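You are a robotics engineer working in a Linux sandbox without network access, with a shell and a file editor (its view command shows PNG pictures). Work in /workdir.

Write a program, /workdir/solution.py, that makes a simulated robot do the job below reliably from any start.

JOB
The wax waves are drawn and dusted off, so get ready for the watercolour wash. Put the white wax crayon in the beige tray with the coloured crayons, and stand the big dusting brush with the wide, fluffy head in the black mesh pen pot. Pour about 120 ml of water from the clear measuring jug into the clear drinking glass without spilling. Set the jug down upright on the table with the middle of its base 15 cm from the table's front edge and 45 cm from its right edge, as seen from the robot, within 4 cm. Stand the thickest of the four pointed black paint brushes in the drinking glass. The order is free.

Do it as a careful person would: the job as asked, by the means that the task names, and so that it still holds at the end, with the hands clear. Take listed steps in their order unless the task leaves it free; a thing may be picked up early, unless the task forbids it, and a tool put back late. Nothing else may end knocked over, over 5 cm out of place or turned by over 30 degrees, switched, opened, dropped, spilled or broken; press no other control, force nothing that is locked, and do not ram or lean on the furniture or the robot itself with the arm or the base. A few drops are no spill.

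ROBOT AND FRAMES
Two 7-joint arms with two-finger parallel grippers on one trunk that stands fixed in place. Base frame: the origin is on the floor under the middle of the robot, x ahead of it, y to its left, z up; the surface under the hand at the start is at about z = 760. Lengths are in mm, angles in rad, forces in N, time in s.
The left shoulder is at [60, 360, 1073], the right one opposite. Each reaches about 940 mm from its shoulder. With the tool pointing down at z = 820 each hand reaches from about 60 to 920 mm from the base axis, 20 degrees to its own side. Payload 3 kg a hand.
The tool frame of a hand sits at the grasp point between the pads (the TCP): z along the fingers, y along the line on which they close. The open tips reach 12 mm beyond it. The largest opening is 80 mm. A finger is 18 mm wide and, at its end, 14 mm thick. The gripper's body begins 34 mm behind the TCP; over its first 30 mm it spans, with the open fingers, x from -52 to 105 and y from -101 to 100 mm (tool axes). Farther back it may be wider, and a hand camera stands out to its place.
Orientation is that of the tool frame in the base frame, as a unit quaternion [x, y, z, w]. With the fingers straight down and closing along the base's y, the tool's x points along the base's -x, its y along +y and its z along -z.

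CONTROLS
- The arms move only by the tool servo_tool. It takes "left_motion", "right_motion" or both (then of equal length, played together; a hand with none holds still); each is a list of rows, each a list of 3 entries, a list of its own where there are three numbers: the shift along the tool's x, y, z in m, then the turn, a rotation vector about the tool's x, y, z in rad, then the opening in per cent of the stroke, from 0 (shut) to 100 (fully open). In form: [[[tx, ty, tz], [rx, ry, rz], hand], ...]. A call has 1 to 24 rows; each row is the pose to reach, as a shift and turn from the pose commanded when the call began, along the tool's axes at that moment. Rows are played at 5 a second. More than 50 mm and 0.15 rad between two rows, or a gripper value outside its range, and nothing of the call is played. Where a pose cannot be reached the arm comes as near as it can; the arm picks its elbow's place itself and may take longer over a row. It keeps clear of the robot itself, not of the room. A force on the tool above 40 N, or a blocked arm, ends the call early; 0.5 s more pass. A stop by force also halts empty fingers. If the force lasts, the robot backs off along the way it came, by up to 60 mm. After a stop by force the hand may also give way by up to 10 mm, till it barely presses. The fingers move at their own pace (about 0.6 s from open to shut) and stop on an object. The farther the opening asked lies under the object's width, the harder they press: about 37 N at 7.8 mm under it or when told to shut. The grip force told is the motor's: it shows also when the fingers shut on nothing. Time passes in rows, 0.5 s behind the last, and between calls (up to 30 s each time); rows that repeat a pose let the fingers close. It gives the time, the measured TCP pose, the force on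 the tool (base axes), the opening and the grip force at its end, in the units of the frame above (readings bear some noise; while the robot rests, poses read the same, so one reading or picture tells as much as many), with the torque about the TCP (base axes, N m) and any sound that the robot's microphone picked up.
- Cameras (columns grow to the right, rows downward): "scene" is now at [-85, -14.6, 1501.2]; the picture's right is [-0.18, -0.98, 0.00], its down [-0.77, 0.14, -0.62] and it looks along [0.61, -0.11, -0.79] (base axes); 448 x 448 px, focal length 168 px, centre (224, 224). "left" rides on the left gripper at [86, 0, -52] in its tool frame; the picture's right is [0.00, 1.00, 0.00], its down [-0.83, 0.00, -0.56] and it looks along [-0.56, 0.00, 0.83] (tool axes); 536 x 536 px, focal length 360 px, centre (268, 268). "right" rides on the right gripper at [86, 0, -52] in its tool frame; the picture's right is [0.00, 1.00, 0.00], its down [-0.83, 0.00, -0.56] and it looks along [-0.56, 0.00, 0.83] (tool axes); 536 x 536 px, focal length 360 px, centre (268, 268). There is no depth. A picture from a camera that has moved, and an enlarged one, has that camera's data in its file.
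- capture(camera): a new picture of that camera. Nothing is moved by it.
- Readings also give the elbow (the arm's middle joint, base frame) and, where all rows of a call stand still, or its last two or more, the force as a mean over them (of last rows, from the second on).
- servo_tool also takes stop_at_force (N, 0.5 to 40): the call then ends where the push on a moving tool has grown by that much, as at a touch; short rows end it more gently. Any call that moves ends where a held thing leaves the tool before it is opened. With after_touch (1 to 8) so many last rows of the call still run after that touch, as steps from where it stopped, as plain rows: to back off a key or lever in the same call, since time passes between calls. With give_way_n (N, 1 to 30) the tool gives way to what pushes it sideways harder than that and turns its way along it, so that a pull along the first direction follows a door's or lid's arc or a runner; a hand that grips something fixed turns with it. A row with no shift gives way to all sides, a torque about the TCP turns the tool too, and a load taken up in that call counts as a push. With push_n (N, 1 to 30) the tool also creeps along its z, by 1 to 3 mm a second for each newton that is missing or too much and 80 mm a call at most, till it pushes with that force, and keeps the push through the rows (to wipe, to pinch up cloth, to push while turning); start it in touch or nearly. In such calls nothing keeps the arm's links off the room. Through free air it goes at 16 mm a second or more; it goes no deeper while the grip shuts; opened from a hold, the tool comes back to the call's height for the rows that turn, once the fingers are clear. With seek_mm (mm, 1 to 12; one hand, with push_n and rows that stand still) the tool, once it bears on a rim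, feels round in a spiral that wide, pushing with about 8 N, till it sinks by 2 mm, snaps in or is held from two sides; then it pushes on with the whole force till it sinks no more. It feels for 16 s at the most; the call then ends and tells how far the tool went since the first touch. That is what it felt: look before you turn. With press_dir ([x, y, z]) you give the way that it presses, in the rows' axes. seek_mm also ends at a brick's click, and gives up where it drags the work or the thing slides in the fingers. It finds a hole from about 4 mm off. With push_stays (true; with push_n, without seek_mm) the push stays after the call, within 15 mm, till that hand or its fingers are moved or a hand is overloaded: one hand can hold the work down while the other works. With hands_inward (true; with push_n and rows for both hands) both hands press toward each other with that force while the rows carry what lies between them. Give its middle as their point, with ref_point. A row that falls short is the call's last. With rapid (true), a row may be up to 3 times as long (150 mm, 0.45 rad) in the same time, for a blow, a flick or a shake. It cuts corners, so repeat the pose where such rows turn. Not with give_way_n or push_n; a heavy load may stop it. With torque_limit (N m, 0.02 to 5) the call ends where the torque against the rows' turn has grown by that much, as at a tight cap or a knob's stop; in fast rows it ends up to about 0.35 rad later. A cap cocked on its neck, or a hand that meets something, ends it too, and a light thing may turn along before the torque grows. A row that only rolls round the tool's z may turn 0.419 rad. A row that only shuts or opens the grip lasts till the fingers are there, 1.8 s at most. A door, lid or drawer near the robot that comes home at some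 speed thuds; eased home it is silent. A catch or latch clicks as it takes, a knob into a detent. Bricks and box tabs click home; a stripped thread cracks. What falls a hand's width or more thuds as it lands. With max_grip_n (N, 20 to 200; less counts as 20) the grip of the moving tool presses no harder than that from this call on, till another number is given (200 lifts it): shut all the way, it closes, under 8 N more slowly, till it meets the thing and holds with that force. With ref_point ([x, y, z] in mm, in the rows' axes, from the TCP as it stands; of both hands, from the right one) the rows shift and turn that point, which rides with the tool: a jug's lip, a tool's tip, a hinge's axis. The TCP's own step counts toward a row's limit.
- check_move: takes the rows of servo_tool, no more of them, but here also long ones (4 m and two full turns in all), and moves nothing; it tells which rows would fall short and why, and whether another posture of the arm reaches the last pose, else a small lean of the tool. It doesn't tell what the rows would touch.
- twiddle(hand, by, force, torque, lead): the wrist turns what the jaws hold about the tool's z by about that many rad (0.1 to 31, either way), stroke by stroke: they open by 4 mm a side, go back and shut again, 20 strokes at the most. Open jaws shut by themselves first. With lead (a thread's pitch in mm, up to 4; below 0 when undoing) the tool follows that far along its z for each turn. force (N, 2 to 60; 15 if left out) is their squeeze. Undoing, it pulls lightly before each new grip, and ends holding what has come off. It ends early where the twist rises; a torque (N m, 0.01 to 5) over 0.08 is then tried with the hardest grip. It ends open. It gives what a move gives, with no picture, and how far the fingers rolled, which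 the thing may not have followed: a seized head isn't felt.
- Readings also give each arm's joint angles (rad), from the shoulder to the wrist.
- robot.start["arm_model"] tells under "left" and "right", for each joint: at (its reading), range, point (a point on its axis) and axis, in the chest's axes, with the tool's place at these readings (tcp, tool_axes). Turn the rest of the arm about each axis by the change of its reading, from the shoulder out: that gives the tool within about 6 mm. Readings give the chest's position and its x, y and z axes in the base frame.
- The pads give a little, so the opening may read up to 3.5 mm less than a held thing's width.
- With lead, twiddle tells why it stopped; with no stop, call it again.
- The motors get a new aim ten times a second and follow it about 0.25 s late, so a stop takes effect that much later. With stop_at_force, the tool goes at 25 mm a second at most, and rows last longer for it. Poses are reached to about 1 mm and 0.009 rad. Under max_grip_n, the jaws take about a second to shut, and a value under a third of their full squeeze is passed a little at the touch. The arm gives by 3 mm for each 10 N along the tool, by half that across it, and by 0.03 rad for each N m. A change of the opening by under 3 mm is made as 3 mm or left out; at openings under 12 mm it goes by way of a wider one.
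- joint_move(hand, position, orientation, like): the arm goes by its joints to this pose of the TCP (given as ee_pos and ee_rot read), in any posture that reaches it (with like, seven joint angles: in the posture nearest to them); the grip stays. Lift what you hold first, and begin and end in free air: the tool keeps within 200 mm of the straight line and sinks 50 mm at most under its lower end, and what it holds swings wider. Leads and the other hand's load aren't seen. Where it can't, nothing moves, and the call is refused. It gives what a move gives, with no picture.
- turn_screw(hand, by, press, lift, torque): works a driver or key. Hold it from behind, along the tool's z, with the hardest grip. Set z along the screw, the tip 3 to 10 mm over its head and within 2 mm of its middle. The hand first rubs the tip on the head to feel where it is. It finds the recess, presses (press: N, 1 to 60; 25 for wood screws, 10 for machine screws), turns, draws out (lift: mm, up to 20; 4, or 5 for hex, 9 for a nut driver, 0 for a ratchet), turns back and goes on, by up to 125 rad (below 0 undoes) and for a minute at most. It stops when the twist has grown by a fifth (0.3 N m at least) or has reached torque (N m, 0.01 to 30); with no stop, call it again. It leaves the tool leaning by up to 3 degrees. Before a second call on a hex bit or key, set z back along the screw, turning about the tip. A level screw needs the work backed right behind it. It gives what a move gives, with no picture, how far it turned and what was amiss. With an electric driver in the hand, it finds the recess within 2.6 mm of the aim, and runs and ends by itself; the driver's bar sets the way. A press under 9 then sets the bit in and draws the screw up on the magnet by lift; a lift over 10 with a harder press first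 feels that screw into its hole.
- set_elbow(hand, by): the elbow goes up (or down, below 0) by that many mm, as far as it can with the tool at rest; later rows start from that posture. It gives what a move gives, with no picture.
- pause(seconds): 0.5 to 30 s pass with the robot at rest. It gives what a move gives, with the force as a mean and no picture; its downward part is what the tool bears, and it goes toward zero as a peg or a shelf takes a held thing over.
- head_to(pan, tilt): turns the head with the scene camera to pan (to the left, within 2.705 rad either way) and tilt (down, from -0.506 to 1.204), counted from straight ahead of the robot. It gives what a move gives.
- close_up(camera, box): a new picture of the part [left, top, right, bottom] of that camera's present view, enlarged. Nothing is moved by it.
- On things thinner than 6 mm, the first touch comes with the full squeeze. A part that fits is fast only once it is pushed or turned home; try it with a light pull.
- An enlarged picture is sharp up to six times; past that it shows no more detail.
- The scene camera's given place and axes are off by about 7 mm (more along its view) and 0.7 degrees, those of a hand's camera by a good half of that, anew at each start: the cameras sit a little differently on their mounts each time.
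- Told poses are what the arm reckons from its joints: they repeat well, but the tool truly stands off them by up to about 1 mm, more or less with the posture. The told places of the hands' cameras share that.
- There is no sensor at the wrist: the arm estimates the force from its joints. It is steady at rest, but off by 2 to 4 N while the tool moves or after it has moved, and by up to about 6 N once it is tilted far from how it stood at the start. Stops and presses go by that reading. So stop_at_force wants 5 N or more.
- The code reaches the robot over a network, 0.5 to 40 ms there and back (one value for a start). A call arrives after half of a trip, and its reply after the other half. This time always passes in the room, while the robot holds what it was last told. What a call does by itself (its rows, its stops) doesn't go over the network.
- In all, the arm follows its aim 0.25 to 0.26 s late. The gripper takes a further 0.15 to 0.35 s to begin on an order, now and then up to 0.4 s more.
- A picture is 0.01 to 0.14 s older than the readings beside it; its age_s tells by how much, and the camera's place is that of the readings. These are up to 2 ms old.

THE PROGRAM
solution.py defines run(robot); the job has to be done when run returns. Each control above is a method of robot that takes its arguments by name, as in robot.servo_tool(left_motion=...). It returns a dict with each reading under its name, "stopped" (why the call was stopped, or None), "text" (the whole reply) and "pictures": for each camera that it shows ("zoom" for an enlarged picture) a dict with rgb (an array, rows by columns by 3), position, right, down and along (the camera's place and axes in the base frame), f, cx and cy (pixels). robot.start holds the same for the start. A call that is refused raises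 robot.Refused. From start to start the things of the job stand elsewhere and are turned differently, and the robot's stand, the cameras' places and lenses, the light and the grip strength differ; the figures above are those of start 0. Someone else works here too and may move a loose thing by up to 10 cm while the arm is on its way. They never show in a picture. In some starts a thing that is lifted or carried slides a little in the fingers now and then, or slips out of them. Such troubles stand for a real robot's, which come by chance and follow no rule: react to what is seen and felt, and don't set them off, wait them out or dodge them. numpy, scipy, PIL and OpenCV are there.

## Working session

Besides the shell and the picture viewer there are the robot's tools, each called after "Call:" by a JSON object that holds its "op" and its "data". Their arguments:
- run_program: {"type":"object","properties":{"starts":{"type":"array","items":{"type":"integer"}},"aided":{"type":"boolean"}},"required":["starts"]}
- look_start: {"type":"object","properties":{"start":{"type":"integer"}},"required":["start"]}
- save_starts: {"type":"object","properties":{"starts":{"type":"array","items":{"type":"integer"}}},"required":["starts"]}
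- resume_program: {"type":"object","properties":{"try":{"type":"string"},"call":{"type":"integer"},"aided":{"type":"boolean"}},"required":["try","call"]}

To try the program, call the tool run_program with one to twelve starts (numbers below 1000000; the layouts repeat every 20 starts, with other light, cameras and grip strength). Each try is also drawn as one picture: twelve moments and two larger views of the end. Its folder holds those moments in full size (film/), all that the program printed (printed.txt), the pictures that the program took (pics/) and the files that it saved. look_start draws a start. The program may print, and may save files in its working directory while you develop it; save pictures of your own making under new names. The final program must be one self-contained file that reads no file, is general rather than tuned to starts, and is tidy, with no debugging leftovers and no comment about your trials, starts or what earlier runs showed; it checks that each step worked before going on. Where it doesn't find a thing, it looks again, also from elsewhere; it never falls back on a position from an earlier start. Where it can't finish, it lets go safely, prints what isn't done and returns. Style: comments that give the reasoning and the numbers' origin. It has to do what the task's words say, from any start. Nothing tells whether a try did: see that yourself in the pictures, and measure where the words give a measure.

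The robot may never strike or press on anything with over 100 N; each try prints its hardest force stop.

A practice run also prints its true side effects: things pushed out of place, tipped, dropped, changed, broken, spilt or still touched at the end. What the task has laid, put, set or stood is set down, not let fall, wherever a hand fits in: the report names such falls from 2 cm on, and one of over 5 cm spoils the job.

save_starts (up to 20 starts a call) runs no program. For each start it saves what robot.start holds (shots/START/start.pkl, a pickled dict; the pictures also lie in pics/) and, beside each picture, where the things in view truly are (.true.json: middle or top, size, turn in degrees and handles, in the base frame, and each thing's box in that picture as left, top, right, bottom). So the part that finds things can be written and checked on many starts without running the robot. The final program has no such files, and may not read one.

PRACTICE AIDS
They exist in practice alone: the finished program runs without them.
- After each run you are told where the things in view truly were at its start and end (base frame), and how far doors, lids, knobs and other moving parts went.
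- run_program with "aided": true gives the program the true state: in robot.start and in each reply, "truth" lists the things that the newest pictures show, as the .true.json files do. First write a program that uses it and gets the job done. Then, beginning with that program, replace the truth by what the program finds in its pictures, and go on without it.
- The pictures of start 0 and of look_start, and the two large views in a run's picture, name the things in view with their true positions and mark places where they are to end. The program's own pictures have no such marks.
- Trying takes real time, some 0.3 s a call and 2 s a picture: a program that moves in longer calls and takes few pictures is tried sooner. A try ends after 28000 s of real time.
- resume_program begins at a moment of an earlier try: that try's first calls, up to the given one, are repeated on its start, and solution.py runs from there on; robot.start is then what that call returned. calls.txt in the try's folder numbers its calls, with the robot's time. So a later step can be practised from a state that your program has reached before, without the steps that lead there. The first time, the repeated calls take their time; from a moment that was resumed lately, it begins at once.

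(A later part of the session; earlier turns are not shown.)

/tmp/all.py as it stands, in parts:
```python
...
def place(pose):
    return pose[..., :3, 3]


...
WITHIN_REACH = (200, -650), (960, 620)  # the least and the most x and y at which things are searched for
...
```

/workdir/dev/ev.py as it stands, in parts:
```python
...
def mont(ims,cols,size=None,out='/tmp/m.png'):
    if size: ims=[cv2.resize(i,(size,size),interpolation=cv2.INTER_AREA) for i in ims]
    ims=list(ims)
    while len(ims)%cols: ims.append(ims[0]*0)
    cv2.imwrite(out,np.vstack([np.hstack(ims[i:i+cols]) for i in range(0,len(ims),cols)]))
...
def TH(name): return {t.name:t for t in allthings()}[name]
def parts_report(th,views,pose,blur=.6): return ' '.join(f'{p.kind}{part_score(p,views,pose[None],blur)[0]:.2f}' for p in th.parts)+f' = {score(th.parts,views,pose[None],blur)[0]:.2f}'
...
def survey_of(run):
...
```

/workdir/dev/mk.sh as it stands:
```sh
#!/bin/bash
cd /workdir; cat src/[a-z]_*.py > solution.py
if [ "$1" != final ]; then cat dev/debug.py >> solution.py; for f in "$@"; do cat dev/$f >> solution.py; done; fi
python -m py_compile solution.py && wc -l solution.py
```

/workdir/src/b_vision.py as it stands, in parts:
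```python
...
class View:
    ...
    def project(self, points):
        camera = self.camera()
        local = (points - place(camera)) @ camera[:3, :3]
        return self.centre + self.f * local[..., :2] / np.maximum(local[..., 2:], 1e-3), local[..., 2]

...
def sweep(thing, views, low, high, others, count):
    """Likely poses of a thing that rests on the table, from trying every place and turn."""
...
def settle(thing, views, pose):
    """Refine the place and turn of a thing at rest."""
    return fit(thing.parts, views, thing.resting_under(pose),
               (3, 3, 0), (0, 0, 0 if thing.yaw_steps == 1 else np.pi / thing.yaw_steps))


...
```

```bash
cd /workdir; sed -n 420,800p src/h_jobs.py
```

```text
    def run(self):
        bench = self.bench
        if self.thing.fallen and self.in_tray():
            self.find_fallen()
            if self.in_tray() and self.pick_up(self.deliveries) is None:  # it lies where no finger fits
                return
        hand = self.holder()
        _, path, window = self.line_up(hand, self.deliveries, self.watch, self.home)
        self.set_down(hand, path, window)
        hand.set_opening(80)
        hand.move(raised(hand.pose(), 70))
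        view = hand.look()
        bench.spot(self.home, [view, hand.other.look(*window)])
        if not bench.spot(self.thing, [view]):
            bench.find(self.thing)
        if not self.in_tray():
            raise Trouble("the crayon does not lie inside the tray")


class BrushJob(StickJob):
    """Stand a brush in a cup, leaning away from the hand, so that it tips only a little onto the rim."""
    lean = 22 * DEG       # at rest on the rim it leans by about 35 degrees
    foot = 0.0            # the end that goes down, along the brush
    least_standing = 0.0  # a match under this is not the brush in its cup

    def standing(self, bearing, lean, offset, height):
        """The brush leaning toward a bearing, its foot that far along the bearing from the cup's middle."""
        return (frame(place(self.home.pose) + heading(bearing) * offset + Z * height) @ turn(bearing * Z)
                @ turn((lean - np.pi / 2) * Y) @ turn(np.pi * (self.foot > 0) * Z) @ frame(-self.foot * X))

    def deliveries(self, hand, held):
        (floor, _), (rim, _) = self.home.profile
        seat = 16 - (rim - floor) * np.tan(self.lean)  # leaves over 10 mm both at the foot and at the rim
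        poses = np.array([[self.standing(bearing, self.lean, offset, height)
                           for offset, height in ((0, rim + 35), (0, rim - 8), (seat, floor))] for bearing in BEARINGS])
        paths = poses @ inverse(held)
        costs = self.path_costs(hand, held, paths) + 1.5 * np.cos(BEARINGS - self.toward_watcher(hand)) ** 2
        for later in {self.bench.brush, self.bench.glass} & set(self.bench.known([self.thing, self.home])):
            way = place(later.pose) - place(self.home.pose)  # do not lean over where a hand has yet to work
            costs += 5 * ramp(np.cos(BEARINGS - azimuth(way)), -0.1, 1) * ramp(np.linalg.norm(way), 420, 200)
        return costs, paths

    def seen_standing(self, views):
        """Whether the brush leans in the cup, foot on its floor and shaft on its rim."""
        (floor, _), (rim, radius) = self.home.profile
        self.bench.spot(self.home, views)
        parts = [part for part in self.thing.parts  # the cup veils the rest, and water displaces it
                 if abs(part.points[:, 0].mean() - self.foot) > rim]
        poses = np.array([self.standing(bearing, lean, radius - 8 - (rim - floor) * np.tan(lean), floor)
                          for bearing in np.arange(0, 360, 3) * DEG for lean in np.arange(18, 43, 2) * DEG])
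        pose, match = best_fit(parts, views, poses, 6, (1.5, 3, 3), (0, 2 * DEG, 2 * DEG))
        if match < self.least_standing:
            return False
        self.thing.pose = pose
        return True

    def stands(self):
        """Look down at the cup for the brush, from three sides if need be."""
        bench, target = self.bench, place(self.home.pose) + 100 * Z
        bench.park(bench.right)
        behind = azimuth(target - place(self.thing.pose))  # from the side that it leans to, it would show end-on
        return any(bench.aim(bench.left, target, (380, 450), (60, 75, 45), lambda bearing: -3 * np.cos(bearing - side))
                   and self.seen_standing([bench.left.look(target, 180)])
                   for side in behind + np.array([0, 100, -100]) * DEG)

    def take_from_cup(self):
        """Tells whether a grasp fits."""
        views = self.side_views()
        hand, index = self.approach(self.deliveries) if views and self.seen_standing(views) else (None, None)
        if hand is not None:
            self.take(hand, self.grasps()[index])
        return hand is not None

    def run(self):
        fell_in = self.thing.fallen and self.thing.distance(place(self.home.pose)) < 60 and self.stands()
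        if fell_in and not self.take_from_cup():  # it is to be set down there, not dropped
            return
        hand = self.holder()
        _, path, window = self.line_up(hand, self.deliveries, self.watch, self.home)
        self.set_down(hand, path, window)
        hand.move(raised(hand.pose(), 110))
        if not (self.seen_standing([hand.other.look(*window)]) or self.stands()):
            self.thing.fallen = True
            raise Trouble(f"the {self.thing.name} did not stay in the {self.home.name}")


class DusterJob(BrushJob):
    """Handle down, since the head is to stay dry and fluffy; held by the ferrule."""
    title = "stand the dusting brush in the pen pot"
    foot, stations, least_standing = -99.0, (38, 48, 14, -15, -45), 0.52
    best_pitch = 25.0  # then the hand points down at 43 degrees over the cup


class PaintBrushJob(BrushJob):
    """Bristles down, in the water; held by the handle, high enough to keep the fingers over the rim."""
    title = "stand the thick paint brush in the glass"
    foot, stations, least_standing = 113.0, (-20, -5, -35, -50, -65, 10, 40, 65), 0.72
    best_pitch = -25.0


# One finger inside the wall, one outside the handle: the jug cannot nod in this grip as it tilts.
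# It is as deep as leaves 2 mm between the gripper's body and the rim.
HANDLE_GRIPS = np.array([frame([79, 0, 113]) @ turn(side * np.pi / 2 * Z) @ DOWN for side in (1, -1)])


class JugShift(Job):
    """Where no hand can get at its handle, the jug is first drawn along the table by its rim."""
    first_lift = 4.0  # with the leading edge of its base off the table, it cannot tip over that edge

    def __init__(self, jug_job):
        super().__init__(jug_job.bench, jug_job.thing, None)
        self.jug_job, self.hands = jug_job, jug_job.hands

    def grasps(self):
        """Clear of the handle and the spout; a hand that leans along the rim reaches closer to its shoulder."""
        options = list(itertools.product((45, -45, 75, -75, 105, -105, 135, -135), (0, 25, -25), (90, -90)))
        grips = [turn(around * DEG * Z) @ frame([57, 0, 133]) @ turn(lean * DEG * X) @ turn(yaw * DEG * Z) @ DOWN
                 for around, lean, yaw in options]
        return [Grasp(self.thing.pose @ grip, inverse(grip), 3.0, 50.0, 10 * (1 + grip[2, 2])) for grip in grips]

    def deliveries(self, hand, held):
        """Straight toward the fingers, so that the jug trails, and far enough to free the handle."""
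        way = unit(place(inverse(held)) * [1, 1, 0])
        poses = np.array([[self.thing.pose @ frame(way * length * share) for share in (0.3, 0.65, 1)]
                          for length in (50, 90, 130, 170)])
        paths = poses @ inverse(held)
        return self.path_costs(hand, held, paths) + self.jug_job.site_costs(hand, poses[:, -1]), paths

    def run(self):
        """Tells whether there was a way."""
        hand = self.pick_up(self.deliveries)
        if hand is None:
            return False
        costs, paths = self.deliveries(hand, hand.held)
        hand.load, goal = None, paths[costs.argmin()][-1]  # the table still bears it
        try:
            hand.move(raised(goal, self.first_lift), 4.0)
            hand.move(goal, 1.0)
        finally:
            self.thing.pose = hand.pose() @ hand.held
            hand.set_opening(50)
            hand.move(raised(hand.pose(), HOVER), 12.0)
        return True


class JugJob(Job):
    """Pour, watching the level in the glass, and set the jug down at its place."""
    title = "pour the water and set the jug down at its place"
    slide_axis, slides, depths = Z, range(-26, 3, 2), (0,)  # upward, the gripper's body stops its rim
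    release_margin, wobble, overtravel = 40.0, (2, 2, 0.7), 6.0
    wanted = 120.0                      # ml
    goal = np.array([150.0, 450.0, 0])  # from the table's front right corner
    dry_tilt = 35.0                     # degrees; the jug would have to be two thirds full to run at this tilt
    empty_tilt = 82.0                   # degrees; its wall is then nearly level
    flow = 19.0                         # ml for each further degree, from the jug's shape

    def __init__(self, bench):
        super().__init__(bench, bench.jug, bench.glass)
        self.hands = (bench.right, bench.left)
        self.poured = 0.0

    def grasps(self):
        return [Grasp(self.thing.pose @ grip, inverse(grip), 48.0, 80.0, 0.0) for grip in HANDLE_GRIPS]

    def side_parts(self):
        return [*self.thing.parts, ring(50.5, 0.5)]  # its base, which from above shows only through the water

    def bring_within_reach(self):
        return JugShift(self).run()

    def enough(self):
        return self.poured > self.wanted - 7  # the smallest step adds 10 to 15 ml

    def deliveries(self, hand, held):
        return self.places(hand, held) if self.enough() else self.pours(hand, held)

    def tilted(self, bearing, tilt):
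        """The jug with its handle toward a bearing, tilted by so many degrees toward the glass.

        Upright, it hangs low and 100 mm clear of the glass. From the dry tilt on, the lip is
        5 mm past the middle, since a dribble runs back under the spout, and as low as leaves
        12 mm between the jug's wall and the glass's rim.
        """
        aside = 130 * heading(bearing) + Z * (LOW_CARRY + JUG_LIP[2])
        over = -5 * heading(bearing) + Z * (92 + max(16, 45 / np.tan((max(tilt, self.dry_tilt) + 3) * DEG)))
        lip = place(self.home.pose) + aside + (over - aside) * ramp(tilt, 0, self.dry_tilt)
        return frame(lip) @ turn(bearing * Z) @ turn(-tilt * DEG * Y) @ frame(-JUG_LIP)

    def pours(self, hand, held):
        """Best over the bare table, and from the side that lies between where the jug stood and where it goes."""
        there_and_back = (0, 35, 50, 65, 78, 18)
        poses = np.array([[self.tilted(bearing, tilt) for tilt in there_and_back] for bearing in BEARINGS])
        paths, upright = poses @ inverse(held), poses[:, 0]
        way = sum(np.linalg.norm(place(upright) - place(end), axis=1)
                  for end in (self.thing.pose, self.bench.corner @ frame(self.goal)))
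        hides_glass = ramp(np.cos(BEARINGS - self.toward_watcher(hand)), 0, 1)
        frontward = 1 - np.cos(BEARINGS)  # there the table ends, and the other hand has little room to watch
        return (self.path_costs(hand, held, paths) + 3 * (1 - self.bare_under(upright))
                + way / 150 + 2 * hides_glass + 2.5 * frontward), paths

    def places(self, hand, held):
        """At the goal, with the handle any way; up to half the tolerance off it if something is too near."""
        offsets = np.vstack([np.zeros(3), 20 * heading(BEARINGS[::4])])
        spots = carried(self.bench.corner, self.goal + offsets)
        poses = np.array([self.thing.resting(*spot[:2], yaw) for spot in spots for yaw in BEARINGS[::2]])
        paths = np.stack([raised(poses, LOW_CARRY), poses], 1) @ inverse(held)
        room = self.bench.room_cost(poses[:, None], self.thing.balls, [self.thing])
        off_goal = np.repeat(np.linalg.norm(offsets, axis=1), len(BEARINGS[::2]))
        return self.path_costs(hand, held, paths) + room + off_goal / 6, paths

    def watch(self, hand, path, shun):
        """Not from the handle's side: the hand would hide the rim, and the water might pass for the base."""
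        handle = azimuth((path[0] @ hand.held)[:3, 0])
        return super().watch(hand, path, lambda bearing: shun(bearing) + 6 * ramp(np.cos(bearing - handle), 0.2, 0.7))

    def watch_glass(self, hand, path, shun):
        """From low down and beside the jug, with the bare dark table behind the glass to show the water."""
        base, handle = place(self.home.pose), azimuth((path[0] @ hand.held)[:3, 0])
        backdrop = np.array([[-x, y, 0] for x in range(60, 200, 20) for y in (-30, 0, 30)])

        def dislike(bearing):
            from_handle = abs(nearest_turn(bearing - handle)) / DEG
            return (np.interp(from_handle, [45, 70, 100, 135, 180], [12, 1, 0, 0, 3]) + shun(bearing)
                    + 5 * (1 - self.bench.bare_share(carried(frame(base) @ turn(bearing * Z), backdrop))))

        target = base + 110 * Z + 35 * heading(handle)  # toward the jug, so that it shows while it is still aside
        aimed = self.bench.aim(hand.other, target, (380, 320, 450), (22, 30), dislike, [base + 20 * Z], path)
        return (target + 70 * heading(handle), 220) if aimed else None

    @staticmethod
    def tilt_in(hand):
        return np.arccos((hand.pose() @ hand.held)[2, 2]) / DEG

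    def tilt_to(self, hand, bearing, goal, wait=0):
        """Turn the jug about its lip, 10 degrees a second at most, then hold it for some rows."""
        start = self.tilt_in(hand)
        poses = [self.tilted(bearing, tilt) @ inverse(hand.held)
                 for tilt in np.linspace(start, goal, 3 + int(abs(goal - start) / 2))[1:]]
        hand.follow(straight(hand.pose(), poses[0], 10.0, 0.04) + poses[1:] + poses[-1:] * wait)

    def check_aim(self, hand, window, lined_up):
        """See how the jug sits in the fingers, and that the glass has not been moved. Returns the picture."""
        glass, view = self.home, hand.other.look(*window)
        self.measure_hold(hand, view, lined_up)
        pose, match = settle(glass, [view], glass.pose)
        if match < 0.75 * glass.least_score or glass.shift(pose, glass.pose) > 8:
            raise Trouble("the glass is no longer in front of the jug")
        return view

    def measure_calm(self, hand, window, before):
        """The millilitres in the glass, from a sharp picture of the still water."""
        glass = self.home
        rough = changed_level(glass, before, hand.other.look(*window))
        level = calm_level(glass, hand.other.look(place(glass.pose) + 46 * Z, 70), rough)
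        return volume_at(glass, level)

    def fill(self, hand, bearing):
        """Tilt on in ever smaller steps, and see after each what the glass holds."""
        glass, lined_up, before, running = self.home, hand.held, None, False
        window = place(glass.pose) + 120 * Z + 25 * heading(bearing), 155
        while not self.enough():
            early = self.tilt_in(hand) < 48  # it would have to be half full to run yet
            step = 5.0 if early else np.clip(0.7 * (self.wanted - self.poured) / self.flow, 0.5, 2.0)
            if self.tilt_in(hand) + step > self.empty_tilt:
                raise Trouble("the jug is empty")
            self.tilt_to(hand, bearing, self.tilt_in(hand) + step, 0 if early else 6)
            view = self.check_aim(hand, window, lined_up)
            level = before and changed_level(glass, before, view)
            if level is None and not self.poured:
                before = view  # the latest dry one, since the jug's shadow and reflection move with it
            # Once it runs, each step adds two thirds of the reckoned flow at least, even if ripples hide that.
            self.poured = max(volume_at(glass, level), self.poured + running * 0.65 * self.flow * step)
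            running = running or volume_at(glass, level) > 35
            if self.enough():  # stop the flow and let the water calm down, to be sure
                tilt = self.tilt_in(hand)
                self.tilt_to(hand, bearing, tilt - 6, 18)
                self.poured, running = self.measure_calm(hand, window, before), False
                if not self.enough():
                    self.tilt_to(hand, bearing, tilt)
        print(f"The glass holds about {self.poured:.0f} ml.")

    def pour(self, hand):
        index, _, window = self.line_up(hand, self.pours, self.watch_glass, self.home)
        bearing, lined_up = BEARINGS[index], hand.held
        try:
            for tilt in (12, 24, self.dry_tilt):  # some 30 mm at a time, too little to upset a glass put in the way
                self.tilt_to(hand, bearing, tilt)
                self.check_aim(hand, window, lined_up)
            self.fill(hand, bearing)
        finally:
            if hand.load is not None:
                self.tilt_to(hand, bearing, min(self.dry_tilt, self.tilt_in(hand)), 5)  # the last drops fall in
                self.tilt_to(hand, bearing, 0)

    def at_its_place(self):
        stands = place(inverse(self.bench.corner) @ self.thing.pose)
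        print(f"The jug stands {stands[0]:.0f} mm from the front edge and {stands[1]:.0f} mm from the right one.")
        return np.linalg.norm(stands - self.goal) < 30  # of the 40 mm allowed, 10 are kept for the cameras' error

    def run(self):
        bench = self.bench
        if not self.enough():
            self.pour(self.holder())
        elif not self.in_hand():
            bench.find(self.thing)
            if self.at_its_place():
                return
        hand = self.holder()
        bench.park(hand.other)
        _, path, window = self.line_up(hand, self.places, self.watch, None)
        self.set_down(hand, path)
        hand.move(raised(hand.pose(), 80))
        if not bench.spot(self.thing, [hand.other.look(*window)]):
            bench.find(self.thing)
        if not self.at_its_place():
            raise Trouble("the jug stands off its place")


# ------------------------------------------------------------------ the whole job

def look_round(bench, surveys):
    """Find the table's corner and whatever has not been seen yet, looking again for what is missing."""
    for _ in range(surveys):
        missing = [thing for thing in bench.things if thing.pose is None]
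        if bench.corner is not None and not missing:
            return
        bench.survey()
        for thing in missing:
            if not bench.search_table(thing):
                thing.least_score *= 0.94  # it is there somewhere, and in a poor picture nothing matches as well


def attempt(robot, step, tries):
    """Run a step till it works; tells whether it did."""
    for _ in range(tries):
        try:
            step()
            return True
        except (Trouble, robot.Refused) as trouble:
            print(f"Trouble: {trouble}.")
            if isinstance(trouble, Lost):
                break
    return False


def carry_out(robot, job):
    """Do a job and leave the hands empty; tells whether it is done."""
    if any(pose is None for pose in (job.bench.corner, job.thing.pose, job.home.pose)):
        return False
    done = attempt(robot, job.run, 5)
    for way, tries in ((job.put_aside, 3), (job.let_go, 1)):
        attempt(robot, lambda: job.in_hand() and way(job.in_hand()), tries)
    return done


def run(robot):
    bench = Bench(robot)
    attempt(robot, lambda: look_round(bench, 3), 2)
    jug_job = JugJob(bench)
    # The dry things go first, so that little is carried past the full glass.
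    jobs = [CrayonJob(bench, bench.crayon, bench.tray), DusterJob(bench, bench.duster, bench.pot),
            jug_job, PaintBrushJob(bench, bench.brush, bench.glass)]
    # What fails at first may go once the rest is out of the way, and the jug has to be still at its place.
    again = [job for job in jobs if not carry_out(robot, job) or job is jug_job]
    attempt(robot, lambda: look_round(bench, 1), 1)
    undone = [job.title for job in again if not carry_out(robot, job)]
    if jug_job.poured > 1.15 * jug_job.wanted:
        undone.append(f"keep the water to about {jug_job.wanted:.0f} ml")
    for hand in (bench.left, bench.right):
        attempt(robot, lambda: bench.park(hand), 2)
    print("Not done: " + "; ".join(undone) + "." if undone else "All done.")
```

```bash
cd /workdir; dev/mk.sh; free -m; cat /sys/fs/cgroup/memory.events 2>/dev/null; du -sh runs; df -h /workdir | tail -1
```

```text
2041 solution.py
               total        used        free      shared  buff/cache   available
Mem:            3984         345        2384          13        1496        3639
Swap:              0           0           0
13G	runs
/dev/vda        252G   15G   67G  18% /
```

Call:
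{"op": "run_program", "data": {"starts": [243,246,219,224], "aided": true}}

```text
start 243: the program ran to its end; ended at 489 s after 257 calls; force stops 0; side effects: none; picture: runs/033_start243/film.png
truly, at the start (base frame, mm): white wax crayon middle [736.0, 5.0, 768.0], turned 93.0 degrees; crayon tray top [344.0, 272.0, 762.0], turned -69.0 degrees; soft dusting brush middle [347.0, -41.0, 770.0], turned 68.0 degrees; pen pot top [528.0, 253.0, 764.0], turned -165.0 degrees; measuring jug middle [393.0, -295.0, 832.0], turned 72.0 degrees; brush glass middle [477.0, -46.0, 806.0], turned 32.0 degrees; front of the craft table top [405.0, -50.0, 760.0], turned -90.0 degrees; thick paint brush middle [562.0, -9.0, 766.0], turned -86.0 degrees; brush glass top [477.0, -46.0, 772.0], turned 32.0 degrees; pen pot middle [528.0, 253.0, 809.0], turned -165.0 degrees; mixing flap middle [618.0, -221.0, 771.0], turned to 180.0 degrees (shut 0.0, open 180.0); pink paint pan middle [661.0, -245.0, 766.0], turned -101.0 degrees; orange pan of yellow paint middle [665.0, -223.0, 766.0], turned -101.0 degrees; dark indigo paint pan middle [658.0, -261.0, 766.0], turned -101.0 degrees; dark violet paint pan middle [669.0, -204.0, 766.0], turned -101.0 degrees; brown paint pan middle [655.0, -277.0, 766.0], turned -101.0 degrees
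truly, at the end (base frame, mm): white wax crayon middle [355.0, 246.0, 766.0], turned -17.0 degrees; crayon tray top [344.0, 272.0, 762.0], turned -69.0 degrees; soft dusting brush middle [508.0, 256.0, 849.0], turned 167.0 degrees; pen pot top [528.0, 253.0, 764.0], turned -165.0 degrees; measuring jug middle [431.0, -362.0, 832.0], turned -59.0 degrees; brush glass middle [477.0, -46.0, 806.0], turned 32.0 degrees; front of the craft table top [405.0, -50.0, 760.0], turned -90.0 degrees; thick paint brush middle [443.0, -33.0, 862.0], turned -19.0 degrees; roll of paper tape middle [595.0, -560.0, 766.0], turned -90.0 degrees
truly, parts that move: mixing flap turns from 0 (shut) to 180 (open) degrees: 180 at the start, 180 to 180 on the way, 180 at the end; pan clip slides from 0 (shut) to 1 (open) mm: -0.1 at the start, -0.1 to -0.1 on the way, -0.1 at the end; watercolour tin lid turns from 0 (shut) to 180 (open) degrees: 180 at the start, 180 to 180 on the way, 180 at the end
The glass holds about 120 ml.
The jug stands 151 mm from the front edge and 452 mm from the right one.
The jug stands 153 mm from the front edge and 453 mm from the right one.
All done.

start 246: the program ran to its end; ended at 415 s after 215 calls; force stops 0; side effects: none; picture: runs/033_start246/film.png
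truly, at the start (base frame, mm): white wax crayon middle [736.0, 55.0, 768.0], turned 93.0 degrees; crayon tray top [471.0, 125.0, 762.0], turned 80.0 degrees; soft dusting brush middle [310.0, 237.0, 770.0], turned 73.0 degrees; pen pot top [540.0, 290.0, 764.0], turned -90.0 degrees; measuring jug middle [477.0, -374.0, 832.0], turned 6.0 degrees; brush glass middle [491.0, -71.0, 806.0], turned -146.0 degrees; front of the craft table top [405.0, 0.0, 760.0], turned -90.0 degrees; thick paint brush middle [570.0, 99.0, 766.0], turned -90.0 degrees; pen pot middle [540.0, 290.0, 809.0], turned -90.0 degrees; fine paint brush middle [672.0, 224.0, 763.0], turned 4.0 degrees; thin paint brush middle [692.0, 215.0, 764.0], turned 7.0 degrees; medium paint brush middle [701.0, 234.0, 765.0], turned 0.0 degrees; narrow brush towel middle [711.0, 228.0, 760.0], its own corners [[596.0, 266.0, 760.0], [598.0, 186.0, 760.0], [827.0, 191.0, 762.0], [825.0, 270.0, 761.0]], 100% lying open; crayon tray middle [471.0, 125.0, 769.0], turned 80.0 degrees; practice card middle [660.0, 390.0, 760.0], turned -86.0 degrees; green wax crayon middle [468.0, 107.0, 766.0], turned 170.0 degrees
truly, at the end (base frame, mm): white wax crayon middle [473.0, 157.0, 766.0], turned 132.0 degrees; crayon tray top [471.0, 125.0, 762.0], turned 80.0 degrees; soft dusting brush middle [519.0, 290.0, 849.0], turned -180.0 degrees; pen pot top [540.0, 290.0, 764.0], turned -90.0 degrees; measuring jug middle [428.0, -313.0, 832.0], turned -58.0 degrees; brush glass middle [491.0, -71.0, 806.0], turned -146.0 degrees; front of the craft table top [405.0, 0.0, 760.0], turned -90.0 degrees; thick paint brush middle [454.0, -77.0, 862.0], turned 3.0 degrees; roll of paper tape middle [595.0, -510.0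, 766.0], turned -90.0 degrees
truly, parts that move: mixing flap turns from 0 (shut) to 180 (open) degrees: 180 at the start, 180 to 180 on the way, 180 at the end; heat tool switch slides from 0 (shut) to 12 (open) mm: 0 at the start, 0 to 0 on the way, 0 at the end; watercolour tin lid turns from 0 (shut) to 180 (open) degrees: 180 at the start, 180 to 180 on the way, 180 at the end; pan clip slides from 0 (shut) to 1 (open) mm: -0.1 at the start, -0.1 to -0.1 on the way, -0.1 at the end
The glass holds about 118 ml.
The jug stands 153 mm from the front edge and 448 mm from the right one.
The jug stands 151 mm from the front edge and 450 mm from the right one.
All done.

start 219: the program ran to its end; ended at 452 s after 237 calls; force stops 0; side effects: none; picture: runs/033_start219/film.png
truly, at the start (base frame, mm): white wax crayon middle [786.0, 105.0, 768.0], turned 93.0 degrees; crayon tray top [496.0, 224.0, 762.0], turned -65.0 degrees; soft dusting brush middle [356.0, 186.0, 770.0], turned -84.0 degrees; pen pot top [578.0, 380.0, 764.0], turned 104.0 degrees; measuring jug middle [410.0, -315.0, 832.0], turned -61.0 degrees; brush glass middle [472.0, 51.0, 806.0], turned -135.0 degrees; front of the craft table top [455.0, 50.0, 760.0], turned -90.0 degrees; thick paint brush middle [641.0, 19.0, 766.0], turned 91.0 degrees; brush glass top [472.0, 51.0, 772.0], turned -135.0 degrees; pen pot middle [578.0, 380.0, 809.0], turned 104.0 degrees; green wax crayon middle [488.0, 240.0, 766.0], turned 25.0 degrees; blue wax crayon middle [484.0, 251.0, 766.0], turned 26.0 degrees; red wax crayon middle [479.0, 261.0, 766.0], turned 25.0 degrees; orange wax crayon middle [474.0, 272.0, 766.0], turned 26.0 degrees; crayon tray middle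 [496.0, 224.0, 769.0], turned -65.0 degrees; yellow wax crayon middle [469.0, 282.0, 766.0], turned 25.0 degrees
truly, at the end (base frame, mm): white wax crayon middle [509.0, 195.0, 766.0], turned 63.0 degrees; crayon tray top [496.0, 224.0, 762.0], turned -65.0 degrees; soft dusting brush middle [560.0, 390.0, 849.0], turned 149.0 degrees; pen pot top [578.0, 380.0, 764.0], turned 104.0 degrees; measuring jug middle [485.0, -256.0, 832.0], turned -27.0 degrees; brush glass middle [472.0, 51.0, 806.0], turned -134.0 degrees; front of the craft table top [455.0, 50.0, 760.0], turned -90.0 degrees; thick paint brush middle [435.0, 53.0, 862.0], turned -2.0 degrees; pen pot middle [578.0, 380.0, 809.0], turned 104.0 degrees
truly, parts that move: mixing flap turns from 0 (shut) to 180 (open) degrees: 180 at the start, 168.9 to 180 on the way, 180 at the end; heat tool switch slides from 0 (shut) to 12 (open) mm: 0 at the start, 0 to 0 on the way, 0 at the end; pan clip slides from 0 (shut) to 1 (open) mm: -0.1 at the start, -0.1 to -0.1 on the way, -0.1 at the end
Trouble: the dusting brush slipped out of the fingers.
The glass holds about 121 ml.
The jug stands 153 mm from the front edge and 450 mm from the right one.
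The jug stands 153 mm from the front edge and 449 mm from the right one.
All done.

start 224: the program ran to its end; ended at 402 s after 212 calls; force stops 0; side effects: none; picture: runs/033_start224/film.png
truly, at the start (base frame, mm): white wax crayon middle [686.0, 55.0, 768.0], turned 93.0 degrees; crayon tray top [346.0, 40.0, 762.0], turned -40.0 degrees; soft dusting brush middle [329.0, 284.0, 770.0], turned -12.0 degrees; pen pot top [475.0, 401.0, 764.0], turned 104.0 degrees; measuring jug middle [430.0, -230.0, 832.0], turned -155.0 degrees; brush glass middle [261.0, -115.0, 806.0], turned 106.0 degrees; front of the craft table top [355.0, 0.0, 760.0], turned -90.0 degrees; thick paint brush middle [537.0, 67.0, 766.0], turned 73.0 degrees; medium paint brush middle [651.0, 234.0, 765.0], turned 0.0 degrees; fine paint brush middle [622.0, 223.0, 763.0], turned 4.0 degrees; thin paint brush middle [642.0, 215.0, 764.0], turned 7.0 degrees; mixing flap middle [568.0, -171.0, 771.0], turned to 180.0 degrees (shut 0.0, open 180.0); brown paint pan middle [605.0, -227.0, 766.0], turned -101.0 degrees; dark indigo paint pan middle [608.0, -211.0, 766.0], turned -101.0 degrees; narrow brush towel middle [661.0, 228.0, 760.0], its own corners [[546.0, 266.0, 760.0], [548.0, 186.0, 760.0], [777.0, 191.0, 762.0], [775.0, 270.0, 761.0]], 100% lying open; pink paint pan middle [611.0, -195.0, 766.0], turned -101.0 degrees
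truly, at the end (base frame, mm): white wax crayon middle [371.0, 20.0, 766.0], turned 87.0 degrees; crayon tray top [346.0, 40.0, 762.0], turned -40.0 degrees; soft dusting brush middle [455.0, 400.0, 849.0], turned -180.0 degrees; pen pot top [475.0, 401.0, 764.0], turned 104.0 degrees; measuring jug middle [382.0, -302.0, 832.0], turned -27.0 degrees; brush glass middle [261.0, -115.0, 806.0], turned 106.0 degrees; front of the craft table top [355.0, 0.0, 760.0], turned -90.0 degrees; thick paint brush middle [228.0, -130.0, 861.0], turned 26.0 degrees; pen pot middle [475.0, 401.0, 809.0], turned 104.0 degrees; roll of paper tape middle [545.0, -510.0, 766.0], turned -90.0 degrees; heat tool switch middle [669.0, -603.0, 815.0], slid to 0.0 (shut 0.0, open 12.0); flat greeting card middle [590.0, 530.0, 760.0], turned -93.0 degrees
truly, parts that move: mixing flap turns from 0 (shut) to 180 (open) degrees: 180 at the start, 180 to 180 on the way, 180 at the end; heat tool switch slides from 0 (shut) to 12 (open) mm: 0 at the start, 0 to 0 on the way, 0 at the end; watercolour tin lid turns from 0 (shut) to 180 (open) degrees: 180 at the start, 180 to 180 on the way, 180 at the end
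The glass holds about 121 ml.
The jug stands 147 mm from the front edge and 453 mm from the right one.
The jug stands 149 mm from the front edge and 452 mm from the right one.
All done.
```

```bash
cd /workdir; for r in runs/033_*; do echo $r; grep -E "table |survey|end |TROUBLE|standing|calm" $r/log.txt; done
```

```text
runs/033_start219
[57|26] survey 7 (320.6,-699.0,760.0 y0 t0)
[64|26] table tray True (498.5,222.6,760.0 y-66 t0) [0.97 0.97 0.92]
[69|26] table pen pot True (577.2,378.2,760.0 y0 t0) [0.87 0.87 0.87]
[73|26] table jug True (401.5,-303.4,760.0 y-59 t0) [0.64 0.42 0.35]
[76|26] table glass True (471.8,49.6,760.0 y0 t0) [0.6  0.35 0.27]
[87|26] table dusting brush True (356.4,186.0,770.0 y-85 t3) [0.93 0.91 0.8 ]
[97|26] table thick paint brush True (642.1,14.7,766.0 y91 t0) [0.92 0.88 0.79]
[103|26] table white crayon True (785.6,102.6,767.0 y96 t0) [0.92 0.86 0.81]
[354|167] TROUBLE the dusting brush slipped out of the fingers
[370|177] standing [19] True 0.97 (556.8,375.5,845.6 y-168 t56)
[392|191] standing [20, 21] True 0.78 (559.1,376.6,847.4 y-167 t57)
[482|244] standing [25] True 0.77 (559.7,388.5,848.7 y149 t58)
[876|335] calm 45.5 45.75
[1099|430] standing [56] True 1.05 (436.3,58.2,858.4 y-15 t50)
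[1136|452] end 391 MB 61
runs/033_start224
[44|26] survey 7 (222.1,-746.1,760.0 y0 t0)
[49|26] table tray True (348.2,41.2,760.0 y-40 t0) [0.98 0.98 0.94]
[54|26] table pen pot True (473.9,400.5,760.0 y0 t0) [0.81 0.8  0.8 ]
[59|26] table jug True (443.5,-224.2,760.0 y-154 t0) [0.59 0.35 0.34]
[62|26] table glass True (260.8,-113.3,760.0 y0 t0) [0.65 0.34 0.29]
[73|26] table dusting brush True (327.4,285.2,770.0 y-12 t3) [0.89 0.88 0.82]
[85|26] table thick paint brush True (539.5,69.7,766.0 y74 t0) [0.86 0.85 0.85]
[96|26] table white crayon True (685.0,54.9,767.0 y95 t0) [0.92 0.78 0.74]
[363|188] standing [20] True 0.74 (453.8,398.6,848.3 y178 t59)
[778|288] calm 45.0 45.75
[986|379] standing [52] True 1.0 (227.7,-128.2,857.8 y18 t50)
[1025|402] end 385 MB 60
runs/033_start243
[58|26] survey 7 (271.5,-801.3,760.0 y-0 t0)
[65|26] table tray True (347.0,271.6,760.0 y-70 t0) [1.05 1.05 1.05]
[70|26] table pen pot True (529.1,252.7,760.0 y0 t0) [0.87 0.87 0.87]
[75|26] table jug True (389.7,-310.7,760.0 y72 t0) [0.71 0.71 0.36]
[78|26] table glass True (479.2,-45.9,760.0 y0 t0) [0.6  0.36 0.29]
[88|26] table dusting brush True (349.9,-42.9,770.0 y71 t3) [0.84 0.83 0.68]
[100|26] table thick paint brush True (565.4,-9.0,766.0 y-88 t0) [0.86 0.83 0.8 ]
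[185|78] table white crayon False None [0.74 0.73 0.72]
[251|117] survey 7 (271.5,-801.3,760.0 y-0 t0)
[255|117] table white crayon True (736.4,3.2,767.0 y93 t0) [0.9  0.7  0.69]
[524|256] standing [30] True 0.57 (505.4,259.0,846.1 y167 t61)
[954|363] calm 44.0 45.25
[1195|470] standing [63] True 1.03 (445.2,-31.4,858.3 y-27 t49)
[1224|489] end 390 MB 70
runs/033_start246
[53|26] survey 7 (270.0,-749.0,760.0 y-0 t0)
[58|26] table tray True (473.8,126.4,760.0 y80 t0) [0.93 0.93 0.89]
[62|26] table pen pot True (541.5,289.9,760.0 y0 t0) [0.73 0.73 0.72]
[69|26] table jug True (461.6,-376.4,760.0 y7 t0) [0.66 0.35 0.33]
[71|26] table glass True (490.7,-70.8,760.0 y0 t0) [0.62 0.34 0.3 ]
[81|26] table dusting brush True (310.9,237.7,770.0 y72 t3) [0.84 0.84 0.84]
[91|26] table thick paint brush True (571.7,93.3,766.0 y-91 t0) [0.84 0.83 0.8 ]
[101|26] table white crayon True (736.7,53.8,767.0 y95 t0) [0.89 0.73 0.73]
[386|185] standing [20] True 0.79 (518.2,288.7,849.0 y180 t57)
[756|286] calm 41.5 44.75
[985|392] standing [52] True 1.05 (452.8,-65.8,858.0 y-10 t51)
[1023|415] end 379 MB 59
```

View /workdir/runs/033_start243/film.png

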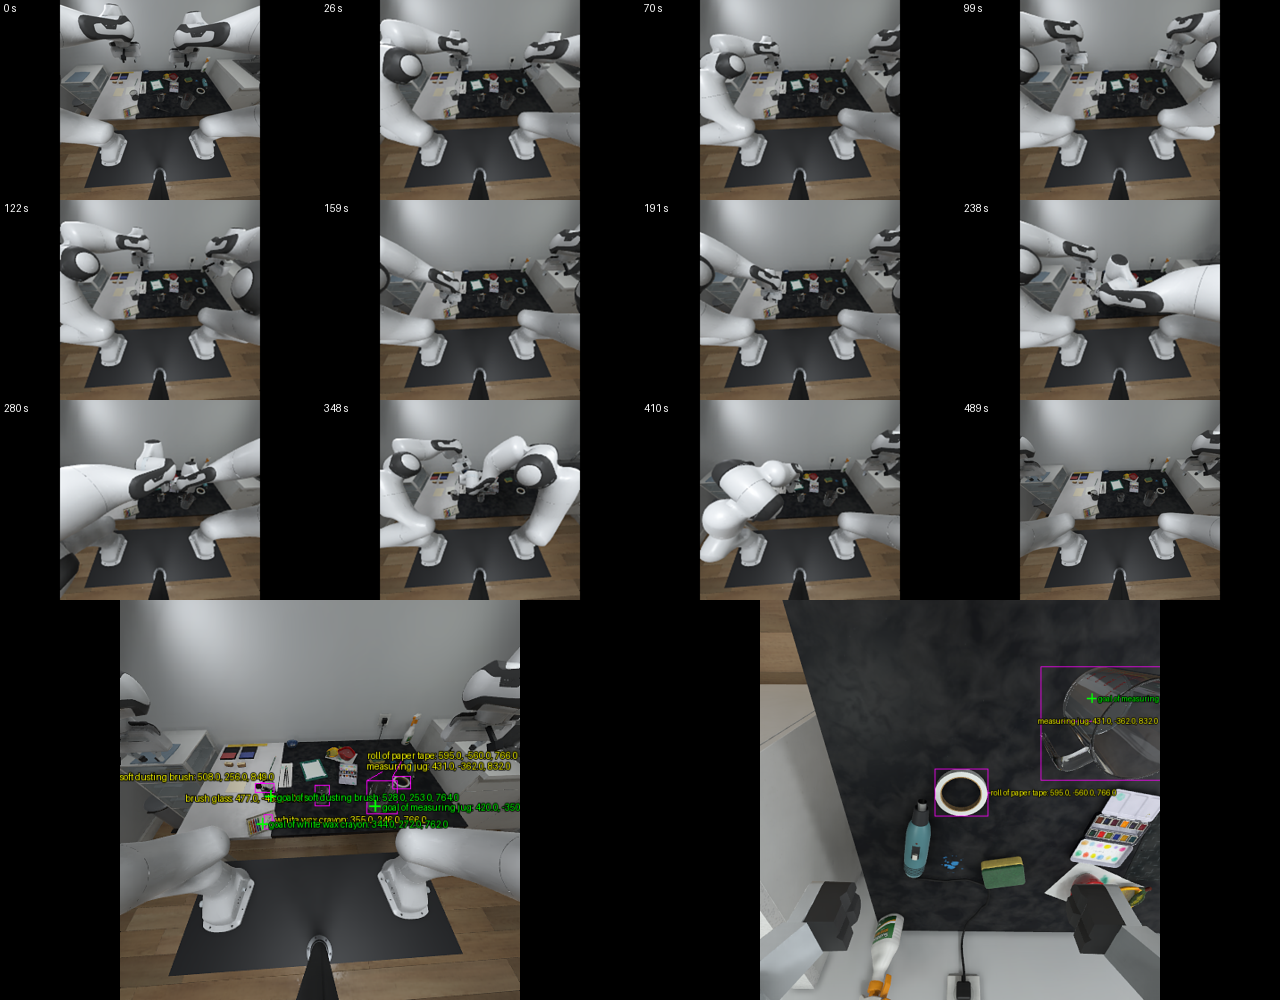

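```bash
cd /workdir; grep -E "table |survey" runs/032_start243/log.txt | head -12; grep -h "table white crayon" runs/03[0-2]_*/log.txt | head -40; cat dev/ev.py
```

```text
[59|26] survey 7 (272.0,-799.4,760.0 y0 t0)
[65|26] table tray True (347.2,271.5,760.0 y-69 t0) [1.04 1.04 1.03]
[68|26] table pen pot True (529.2,252.6,760.0 y0 t0) [0.88 0.87 0.43]
[74|26] table jug True (389.0,-310.6,760.0 y72 t0) [0.68 0.68 0.47]
[77|26] table glass True (477.1,-45.6,760.0 y0 t0) [0.59 0.32 0.3 ]
[178|67] table dusting brush False None [0.65 0.65 0.52]
[195|67] table thick paint brush True (564.6,-15.5,766.0 y-87 t0) [0.86 0.85 0.8 ]
[206|67] table white crayon True (737.4,3.1,767.0 y94 t0) [0.9  0.73 0.71]
[283|114] survey 7 (272.0,-799.4,760.0 y0 t0)
[340|142] table dusting brush False None [0.65 0.65 0.53]
[403|177] survey 7 (272.0,-799.4,760.0 y0 t0)
[459|204] table dusting brush False None [0.63 0.59 0.52]
[104|26] table white crayon True (684.9,55.0,767.0 y95 t0) [0.92 0.77 0.73]
[103|26] table white crayon True (785.3,4.0,767.0 y95 t0) [0.92 0.85 0.73]
[134|51] table white crayon True (734.6,53.7,767.0 y94 t0) [0.91 0.85 0.71]
[102|26] table white crayon True (736.7,4.7,767.0 y95 t0) [0.91 0.77 0.69]
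[100|26] table white crayon True (736.2,155.6,767.0 y95 t0) [0.92 0.83 0.77]
[96|26] table white crayon True (787.0,155.2,767.0 y95 t0) [0.9  0.75 0.74]
[98|26] table white crayon True (836.9,54.8,767.0 y95 t0) [0.94 0.84 0.78]
[96|26] table white crayon True (837.6,204.8,767.0 y95 t0) [0.97 0.85 0.84]
[114|26] table white crayon True (736.1,152.9,767.0 y92 t0) [0.92 0.86 0.83]
[106|26] table white crayon True (785.7,204.4,767.0 y95 t0) [0.93 0.86 0.78]
[131|26] table white crayon True (736.1,103.8,767.0 y93 t0) [0.9  0.78 0.77]
[121|26] table white crayon True (686.6,53.9,767.0 y94 t0) [0.92 0.81 0.78]
[136|26] table white crayon True (786.7,4.9,767.0 y95 t0) [0.92 0.73 0.73]
[135|26] table white crayon True (786.1,2.2,767.0 y95 t0) [0.88 0.77 0.76]
[114|26] table white crayon True (786.9,104.2,767.0 y91 t0) [0.92 0.86 0.76]
[103|26] table white crayon True (783.4,104.5,767.0 y97 t0) [0.91 0.84 0.75]
[105|26] table white crayon True (684.3,53.6,767.0 y95 t0) [0.93 0.83 0.83]
[133|26] table white crayon True (734.7,2.5,767.0 y94 t0) [0.91 0.82 0.79]
[144|26] table white crayon True (785.6,154.9,767.0 y91 t0) [0.94 0.85 0.83]
[128|26] table white crayon True (738.3,103.6,767.0 y95 t0) [0.89 0.85 0.78]
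[130|26] table white crayon True (786.3,101.9,767.0 y94 t0) [0.91 0.84 0.74]
[206|67] table white crayon True (737.4,3.1,767.0 y94 t0) [0.9  0.73 0.71]
[157|52] table white crayon True (786.3,3.3,767.0 y95 t0) [0.89 0.74 0.73]
[118|26] table white crayon True (736.4,54.0,767.0 y94 t0) [0.92 0.83 0.75]
[116|26] table white crayon True (735.8,154.8,767.0 y95 t0) [0.93 0.84 0.82]
[126|26] table white crayon True (734.5,154.2,767.0 y95 t0) [0.94 0.85 0.78]
[106|26] table white crayon True (785.7,153.9,767.0 y95 t0) [0.91 0.85 0.78]
[139|26] table white crayon True (839.4,54.1,767.0 y95 t0) [0.95 0.87 0.79]
[124|26] table white crayon True (838.2,204.7,767.0 y95 t0) [0.9  0.83 0.73]
[145|26] table white crayon True (688.6,54.6,767.0 y95 t0) [0.91 0.77 0.73]
"""offline helpers"""
import glob,pickle,sys,time,os
src=''.join(open(f).read() for f in sorted(glob.glob('/workdir/src/[a-z]_*.py')))
open('/tmp/all.py','w').write(src); exec(compile(src,'/tmp/all.py','exec'))
np.set_printoptions(precision=2,suppress=True,linewidth=170)
def L(f): return pickle.load(open(f,'rb'))
def tool(st,h): return frame(st[h+'_ee_pos'],Rotation.from_quat(st[h+'_ee_rot']).as_matrix())
def camof(d):
    for h in SIDE:
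        if np.linalg.norm(place(tool(d['state'],h)@CAMERA)-d['position'])<10: return h
    return 'scene'
def mkview(d,mounts):
    st=d['state']; cam=camof(d)
    balls=np.vstack([balls_at(tool(st,h),finger_balls(st[h+'_opening']) if h==cam else hand_balls(st[h+'_opening'])) for h in SIDE])
    v=View(d,mounts[cam],balls); v.cam=cam; v.truth=d.get('truth'); v.state=st; return v
NAMES={'glass':'brush glass','pen pot':'pen pot','jug':'measuring jug','tray':'crayon tray','white crayon':'white wax crayon','dusting brush':'soft dusting brush','thick paint brush':'thick paint brush'}
def truepose(th,truth):
    t=truth[NAMES[th.name]]; c=np.array(t.get('centre',t.get('top'))); a=t['yaw']*DEG
    if th.name=='jug': c=c-14.5*heading(a)
    return th.resting(c[0],c[1],a)
def allthings(): return [make_glass(),make_duster(),make_tray(),make_pot(),make_paint_brush(),make_crayon(),make_jug()]
def draw(v,items,sc=1):
    im=cv2.resize((255*(v.rgb/255)**.75*(.6+.4*(v.clear_to>2000)[...,None])).astype('u1')[:,:,::-1],None,fx=sc,fy=sc,interpolation=cv2.INTER_CUBIC)
    for parts,pose in items:
        for p in parts:
            P=carried(pose if p.spin is None else facing(pose[None],p.spin,v)[0][0],p.points)
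            for u in v.project(P)[0]:
                if abs(u).max()<3000: cv2.circle(im,tuple(int(round(x)) for x in (u+.5)*sc-.5),1,(0,255,0) if p.kind=='edge' else (255,0,255),-1)
    return im
def mont(ims,cols,size=None,out='/tmp/m.png'):
    if size: ims=[cv2.resize(i,(size,size),interpolation=cv2.INTER_AREA) for i in ims]
    ims=list(ims)
    while len(ims)%cols: ims.append(ims[0]*0)
    cv2.imwrite(out,np.vstack([np.hstack(ims[i:i+cols]) for i in range(0,len(ims),cols)]))
def newmounts(): return {k:np.zeros(6) for k in ('left','right','scene')}
SURV=sorted(glob.glob('/workdir/runs/00[78]_*'))
def V(run,n):
    d=L(glob.glob(f'/workdir/runs/*{run}/v{n:03d}.pkl')[-1]) if not os.path.isdir(str(run)) else L(f'{run}/v{n:03d}.pkl')
    v=View.__new__(View); v.__dict__.update(d); v.rgb=v.rgb.astype('f4'); v.clear_to=v.clear_to.astype('f4'); v.maps={}; return v
def TH(name): return {t.name:t for t in allthings()}[name]
def parts_report(th,views,pose,blur=.6): return ' '.join(f'{p.kind}{part_score(p,views,pose[None],blur)[0]:.2f}' for p in th.parts)+f' = {score(th.parts,views,pose[None],blur)[0]:.2f}'
def share_seen(parts, views, pose):
    points = carried(pose, np.vstack([part.points for part in parts]))[None]
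    return max(float(view.sees(*view.project(points)).mean()) for view in views)
def jobs_in_order(b): return [CrayonJob(b,b.crayon,b.tray),DusterJob(b,b.duster,b.pot),JugJob(b),PaintBrushJob(b,b.brush,b.glass)]
def survey_of(run):
    "the first survey's views with the calibrated mounts, and the true crayon pose"
    import re
    d=glob.glob(f'/workdir/runs/*{run}')[-1]; vs=[V(run,n) for n in range(7)]; mounts={}
    for n in range(7,40):
        w=V(run,n); mounts[w.cam]=w.mount
        if len(mounts)==2: break
    for v in vs: v.mount=mounts[v.cam]; v.clear_to=v.robot_depths()
    x,y=map(float,re.search(r'survey \d+ \(([-\d.]+),([-\d.]+)',open(d+'/log.txt').read()).groups())
    corner=frame([round((x-20)/50)*50+20,round(y/50)*50,760])
    return vs,corner,TH('white crayon').resting(corner[0,3]+466,corner[1,3]+805,93*DEG)
RUNS=[f'013_start{s}' for s in (62,64,74,75,91)]+[f'019_start{s}' for s in (101,103,105,106,107,108,109,116)]
```

```bash
cd /workdir/dev; cat > t60.py <<'E'
from ev import *
ims=[]
for run in ('032_start243','033_start243'):
    vs,corner,cp=survey_of(run); th=TH('white crayon')
    print(run,[ (v.cam,v.mount.round(3)) for v in vs[:2]])
    p,s=settle(th,vs,cp); print(place(p),s); print(parts_report(th,vs,p))
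    for v in vs:
        q,s=settle(th,[v],cp); print('  ',v.cam,place(q),round(s,2), parts_report(th,[v],q))
        u=v.project(place(cp)[None])[0][0].astype(int)
        im=cv2.copyMakeBorder(v.rgb.astype('u1'),60,60,60,60,cv2.BORDER_CONSTANT)
        u=np.clip(u,0,535)
        ims.append(cv2.resize(im[u[1]:u[1]+120,u[0]:u[0]+120,::-1],(240,240),interpolation=cv2.INTER_CUBIC))
    ps=sweep(th,vs,place(corner)[:2],WITHIN_REACH[1],[],30)
    print([int(np.linalg.norm(place(p)-place(cp))) for p in ps])
mont(ims,7)
E
python t60.py
```

```text
032_start243 [('left', array([-0.65, -0.7 ,  4.11,  0.  ,  0.01,  0.01])), ('right', array([-1.19,  0.42, -0.65,  0.  , -0.  , -0.01]))]
[737.3    3.21 767.  ] 0.8997620367575031
relief0.25 relief0.18 relief0.16 relief0.24 white0.96 grey1.00 not busy0.95 not busy0.96 edge0.42 edge0.25 edge0.54 = 0.90
   left [736.01   5.01 767.  ] 0.4 relief0.06 relief0.06 relief0.06 relief0.06 white0.40 grey0.40 not busy0.40 not busy0.40 edge0.20 edge0.20 edge0.20 = 0.40
   right [738.88   4.23 767.  ] 0.94 relief0.22 relief0.17 relief0.15 relief0.24 white1.00 grey1.00 not busy0.99 not busy0.99 edge0.40 edge0.37 edge0.70 = 0.94
   right [736.01   5.01 767.  ] 0.4 relief0.06 relief0.06 relief0.06 relief0.06 white0.40 grey0.40 not busy0.40 not busy0.40 edge0.20 edge0.20 edge0.20 = 0.40
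   right [736.01   5.01 767.  ] 0.4 relief0.06 relief0.06 relief0.06 relief0.06 white0.40 grey0.40 not busy0.40 not busy0.40 edge0.20 edge0.20 edge0.20 = 0.40
   left [731.11   3.28 767.  ] 0.65 relief0.14 relief0.06 relief0.06 relief0.36 white0.76 grey0.93 not busy0.28 not busy0.98 edge0.38 edge0.38 edge0.32 = 0.65
   left [737.93   1.49 767.  ] 0.93 relief0.25 relief0.16 relief0.19 relief0.24 white1.00 grey1.00 not busy0.95 not busy0.97 edge0.47 edge0.43 edge0.54 = 0.93
   left [737.26   3.15 767.  ] 0.95 relief0.30 relief0.23 relief0.19 relief0.28 white1.00 grey1.00 not busy0.90 not busy0.94 edge0.47 edge0.49 edge0.80 = 0.95
[1, 226, 217, 209, 376, 365, 210, 204, 159, 158, 205, 362, 217, 201, 13, 203, 238, 247, 233, 188, 382, 223, 181, 256, 193, 200, 171, 200, 147, 191]
033_start243 [('left', array([-0.66, -0.88,  4.06,  0.  ,  0.01,  0.01])), ('right', array([-1.03,  0.85, -0.16,  0.  , -0.  , -0.01]))]
[736.76   3.14 767.  ] 0.8778364767113408
relief0.22 relief0.14 relief0.15 relief0.22 white0.98 grey1.00 not busy0.94 not busy0.96 edge0.49 edge0.16 edge0.42 = 0.88
   left [736.01   5.01 767.  ] 0.4 relief0.06 relief0.06 relief0.06 relief0.06 white0.40 grey0.40 not busy0.40 not busy0.40 edge0.20 edge0.20 edge0.20 = 0.40
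   right [737.72   4.96 767.  ] 0.91 relief0.21 relief0.16 relief0.13 relief0.23 white1.00 grey1.00 not busy1.00 not busy1.00 edge0.44 edge0.18 edge0.68 = 0.91
   right [736.01   5.01 767.  ] 0.4 relief0.06 relief0.06 relief0.06 relief0.06 white0.40 grey0.40 not busy0.40 not busy0.40 edge0.20 edge0.20 edge0.20 = 0.40
   right [736.01   5.01 767.  ] 0.4 relief0.06 relief0.06 relief0.06 relief0.06 white0.40 grey0.40 not busy0.40 not busy0.40 edge0.20 edge0.20 edge0.20 = 0.40
   left [730.99   3.08 767.  ] 0.7 relief0.19 relief0.06 relief0.06 relief0.32 white0.76 grey0.93 not busy0.65 not busy0.97 edge0.34 edge0.48 edge0.29 = 0.70
   left [737.69   1.91 767.  ] 0.92 relief0.24 relief0.15 relief0.19 relief0.21 white1.00 grey1.00 not busy0.96 not busy0.97 edge0.46 edge0.32 edge0.59 = 0.92
   left [737.73   3.1  767.  ] 0.96 relief0.26 relief0.18 relief0.20 relief0.28 white1.00 grey1.00 not busy0.92 not busy0.94 edge0.68 edge0.43 edge0.77 = 0.96
[379, 224, 209, 215, 365, 1, 212, 159, 382, 201, 205, 371, 231, 158, 238, 203, 362, 188, 223, 181, 247, 369, 200, 219, 172, 147, 191, 195, 152, 258]
```

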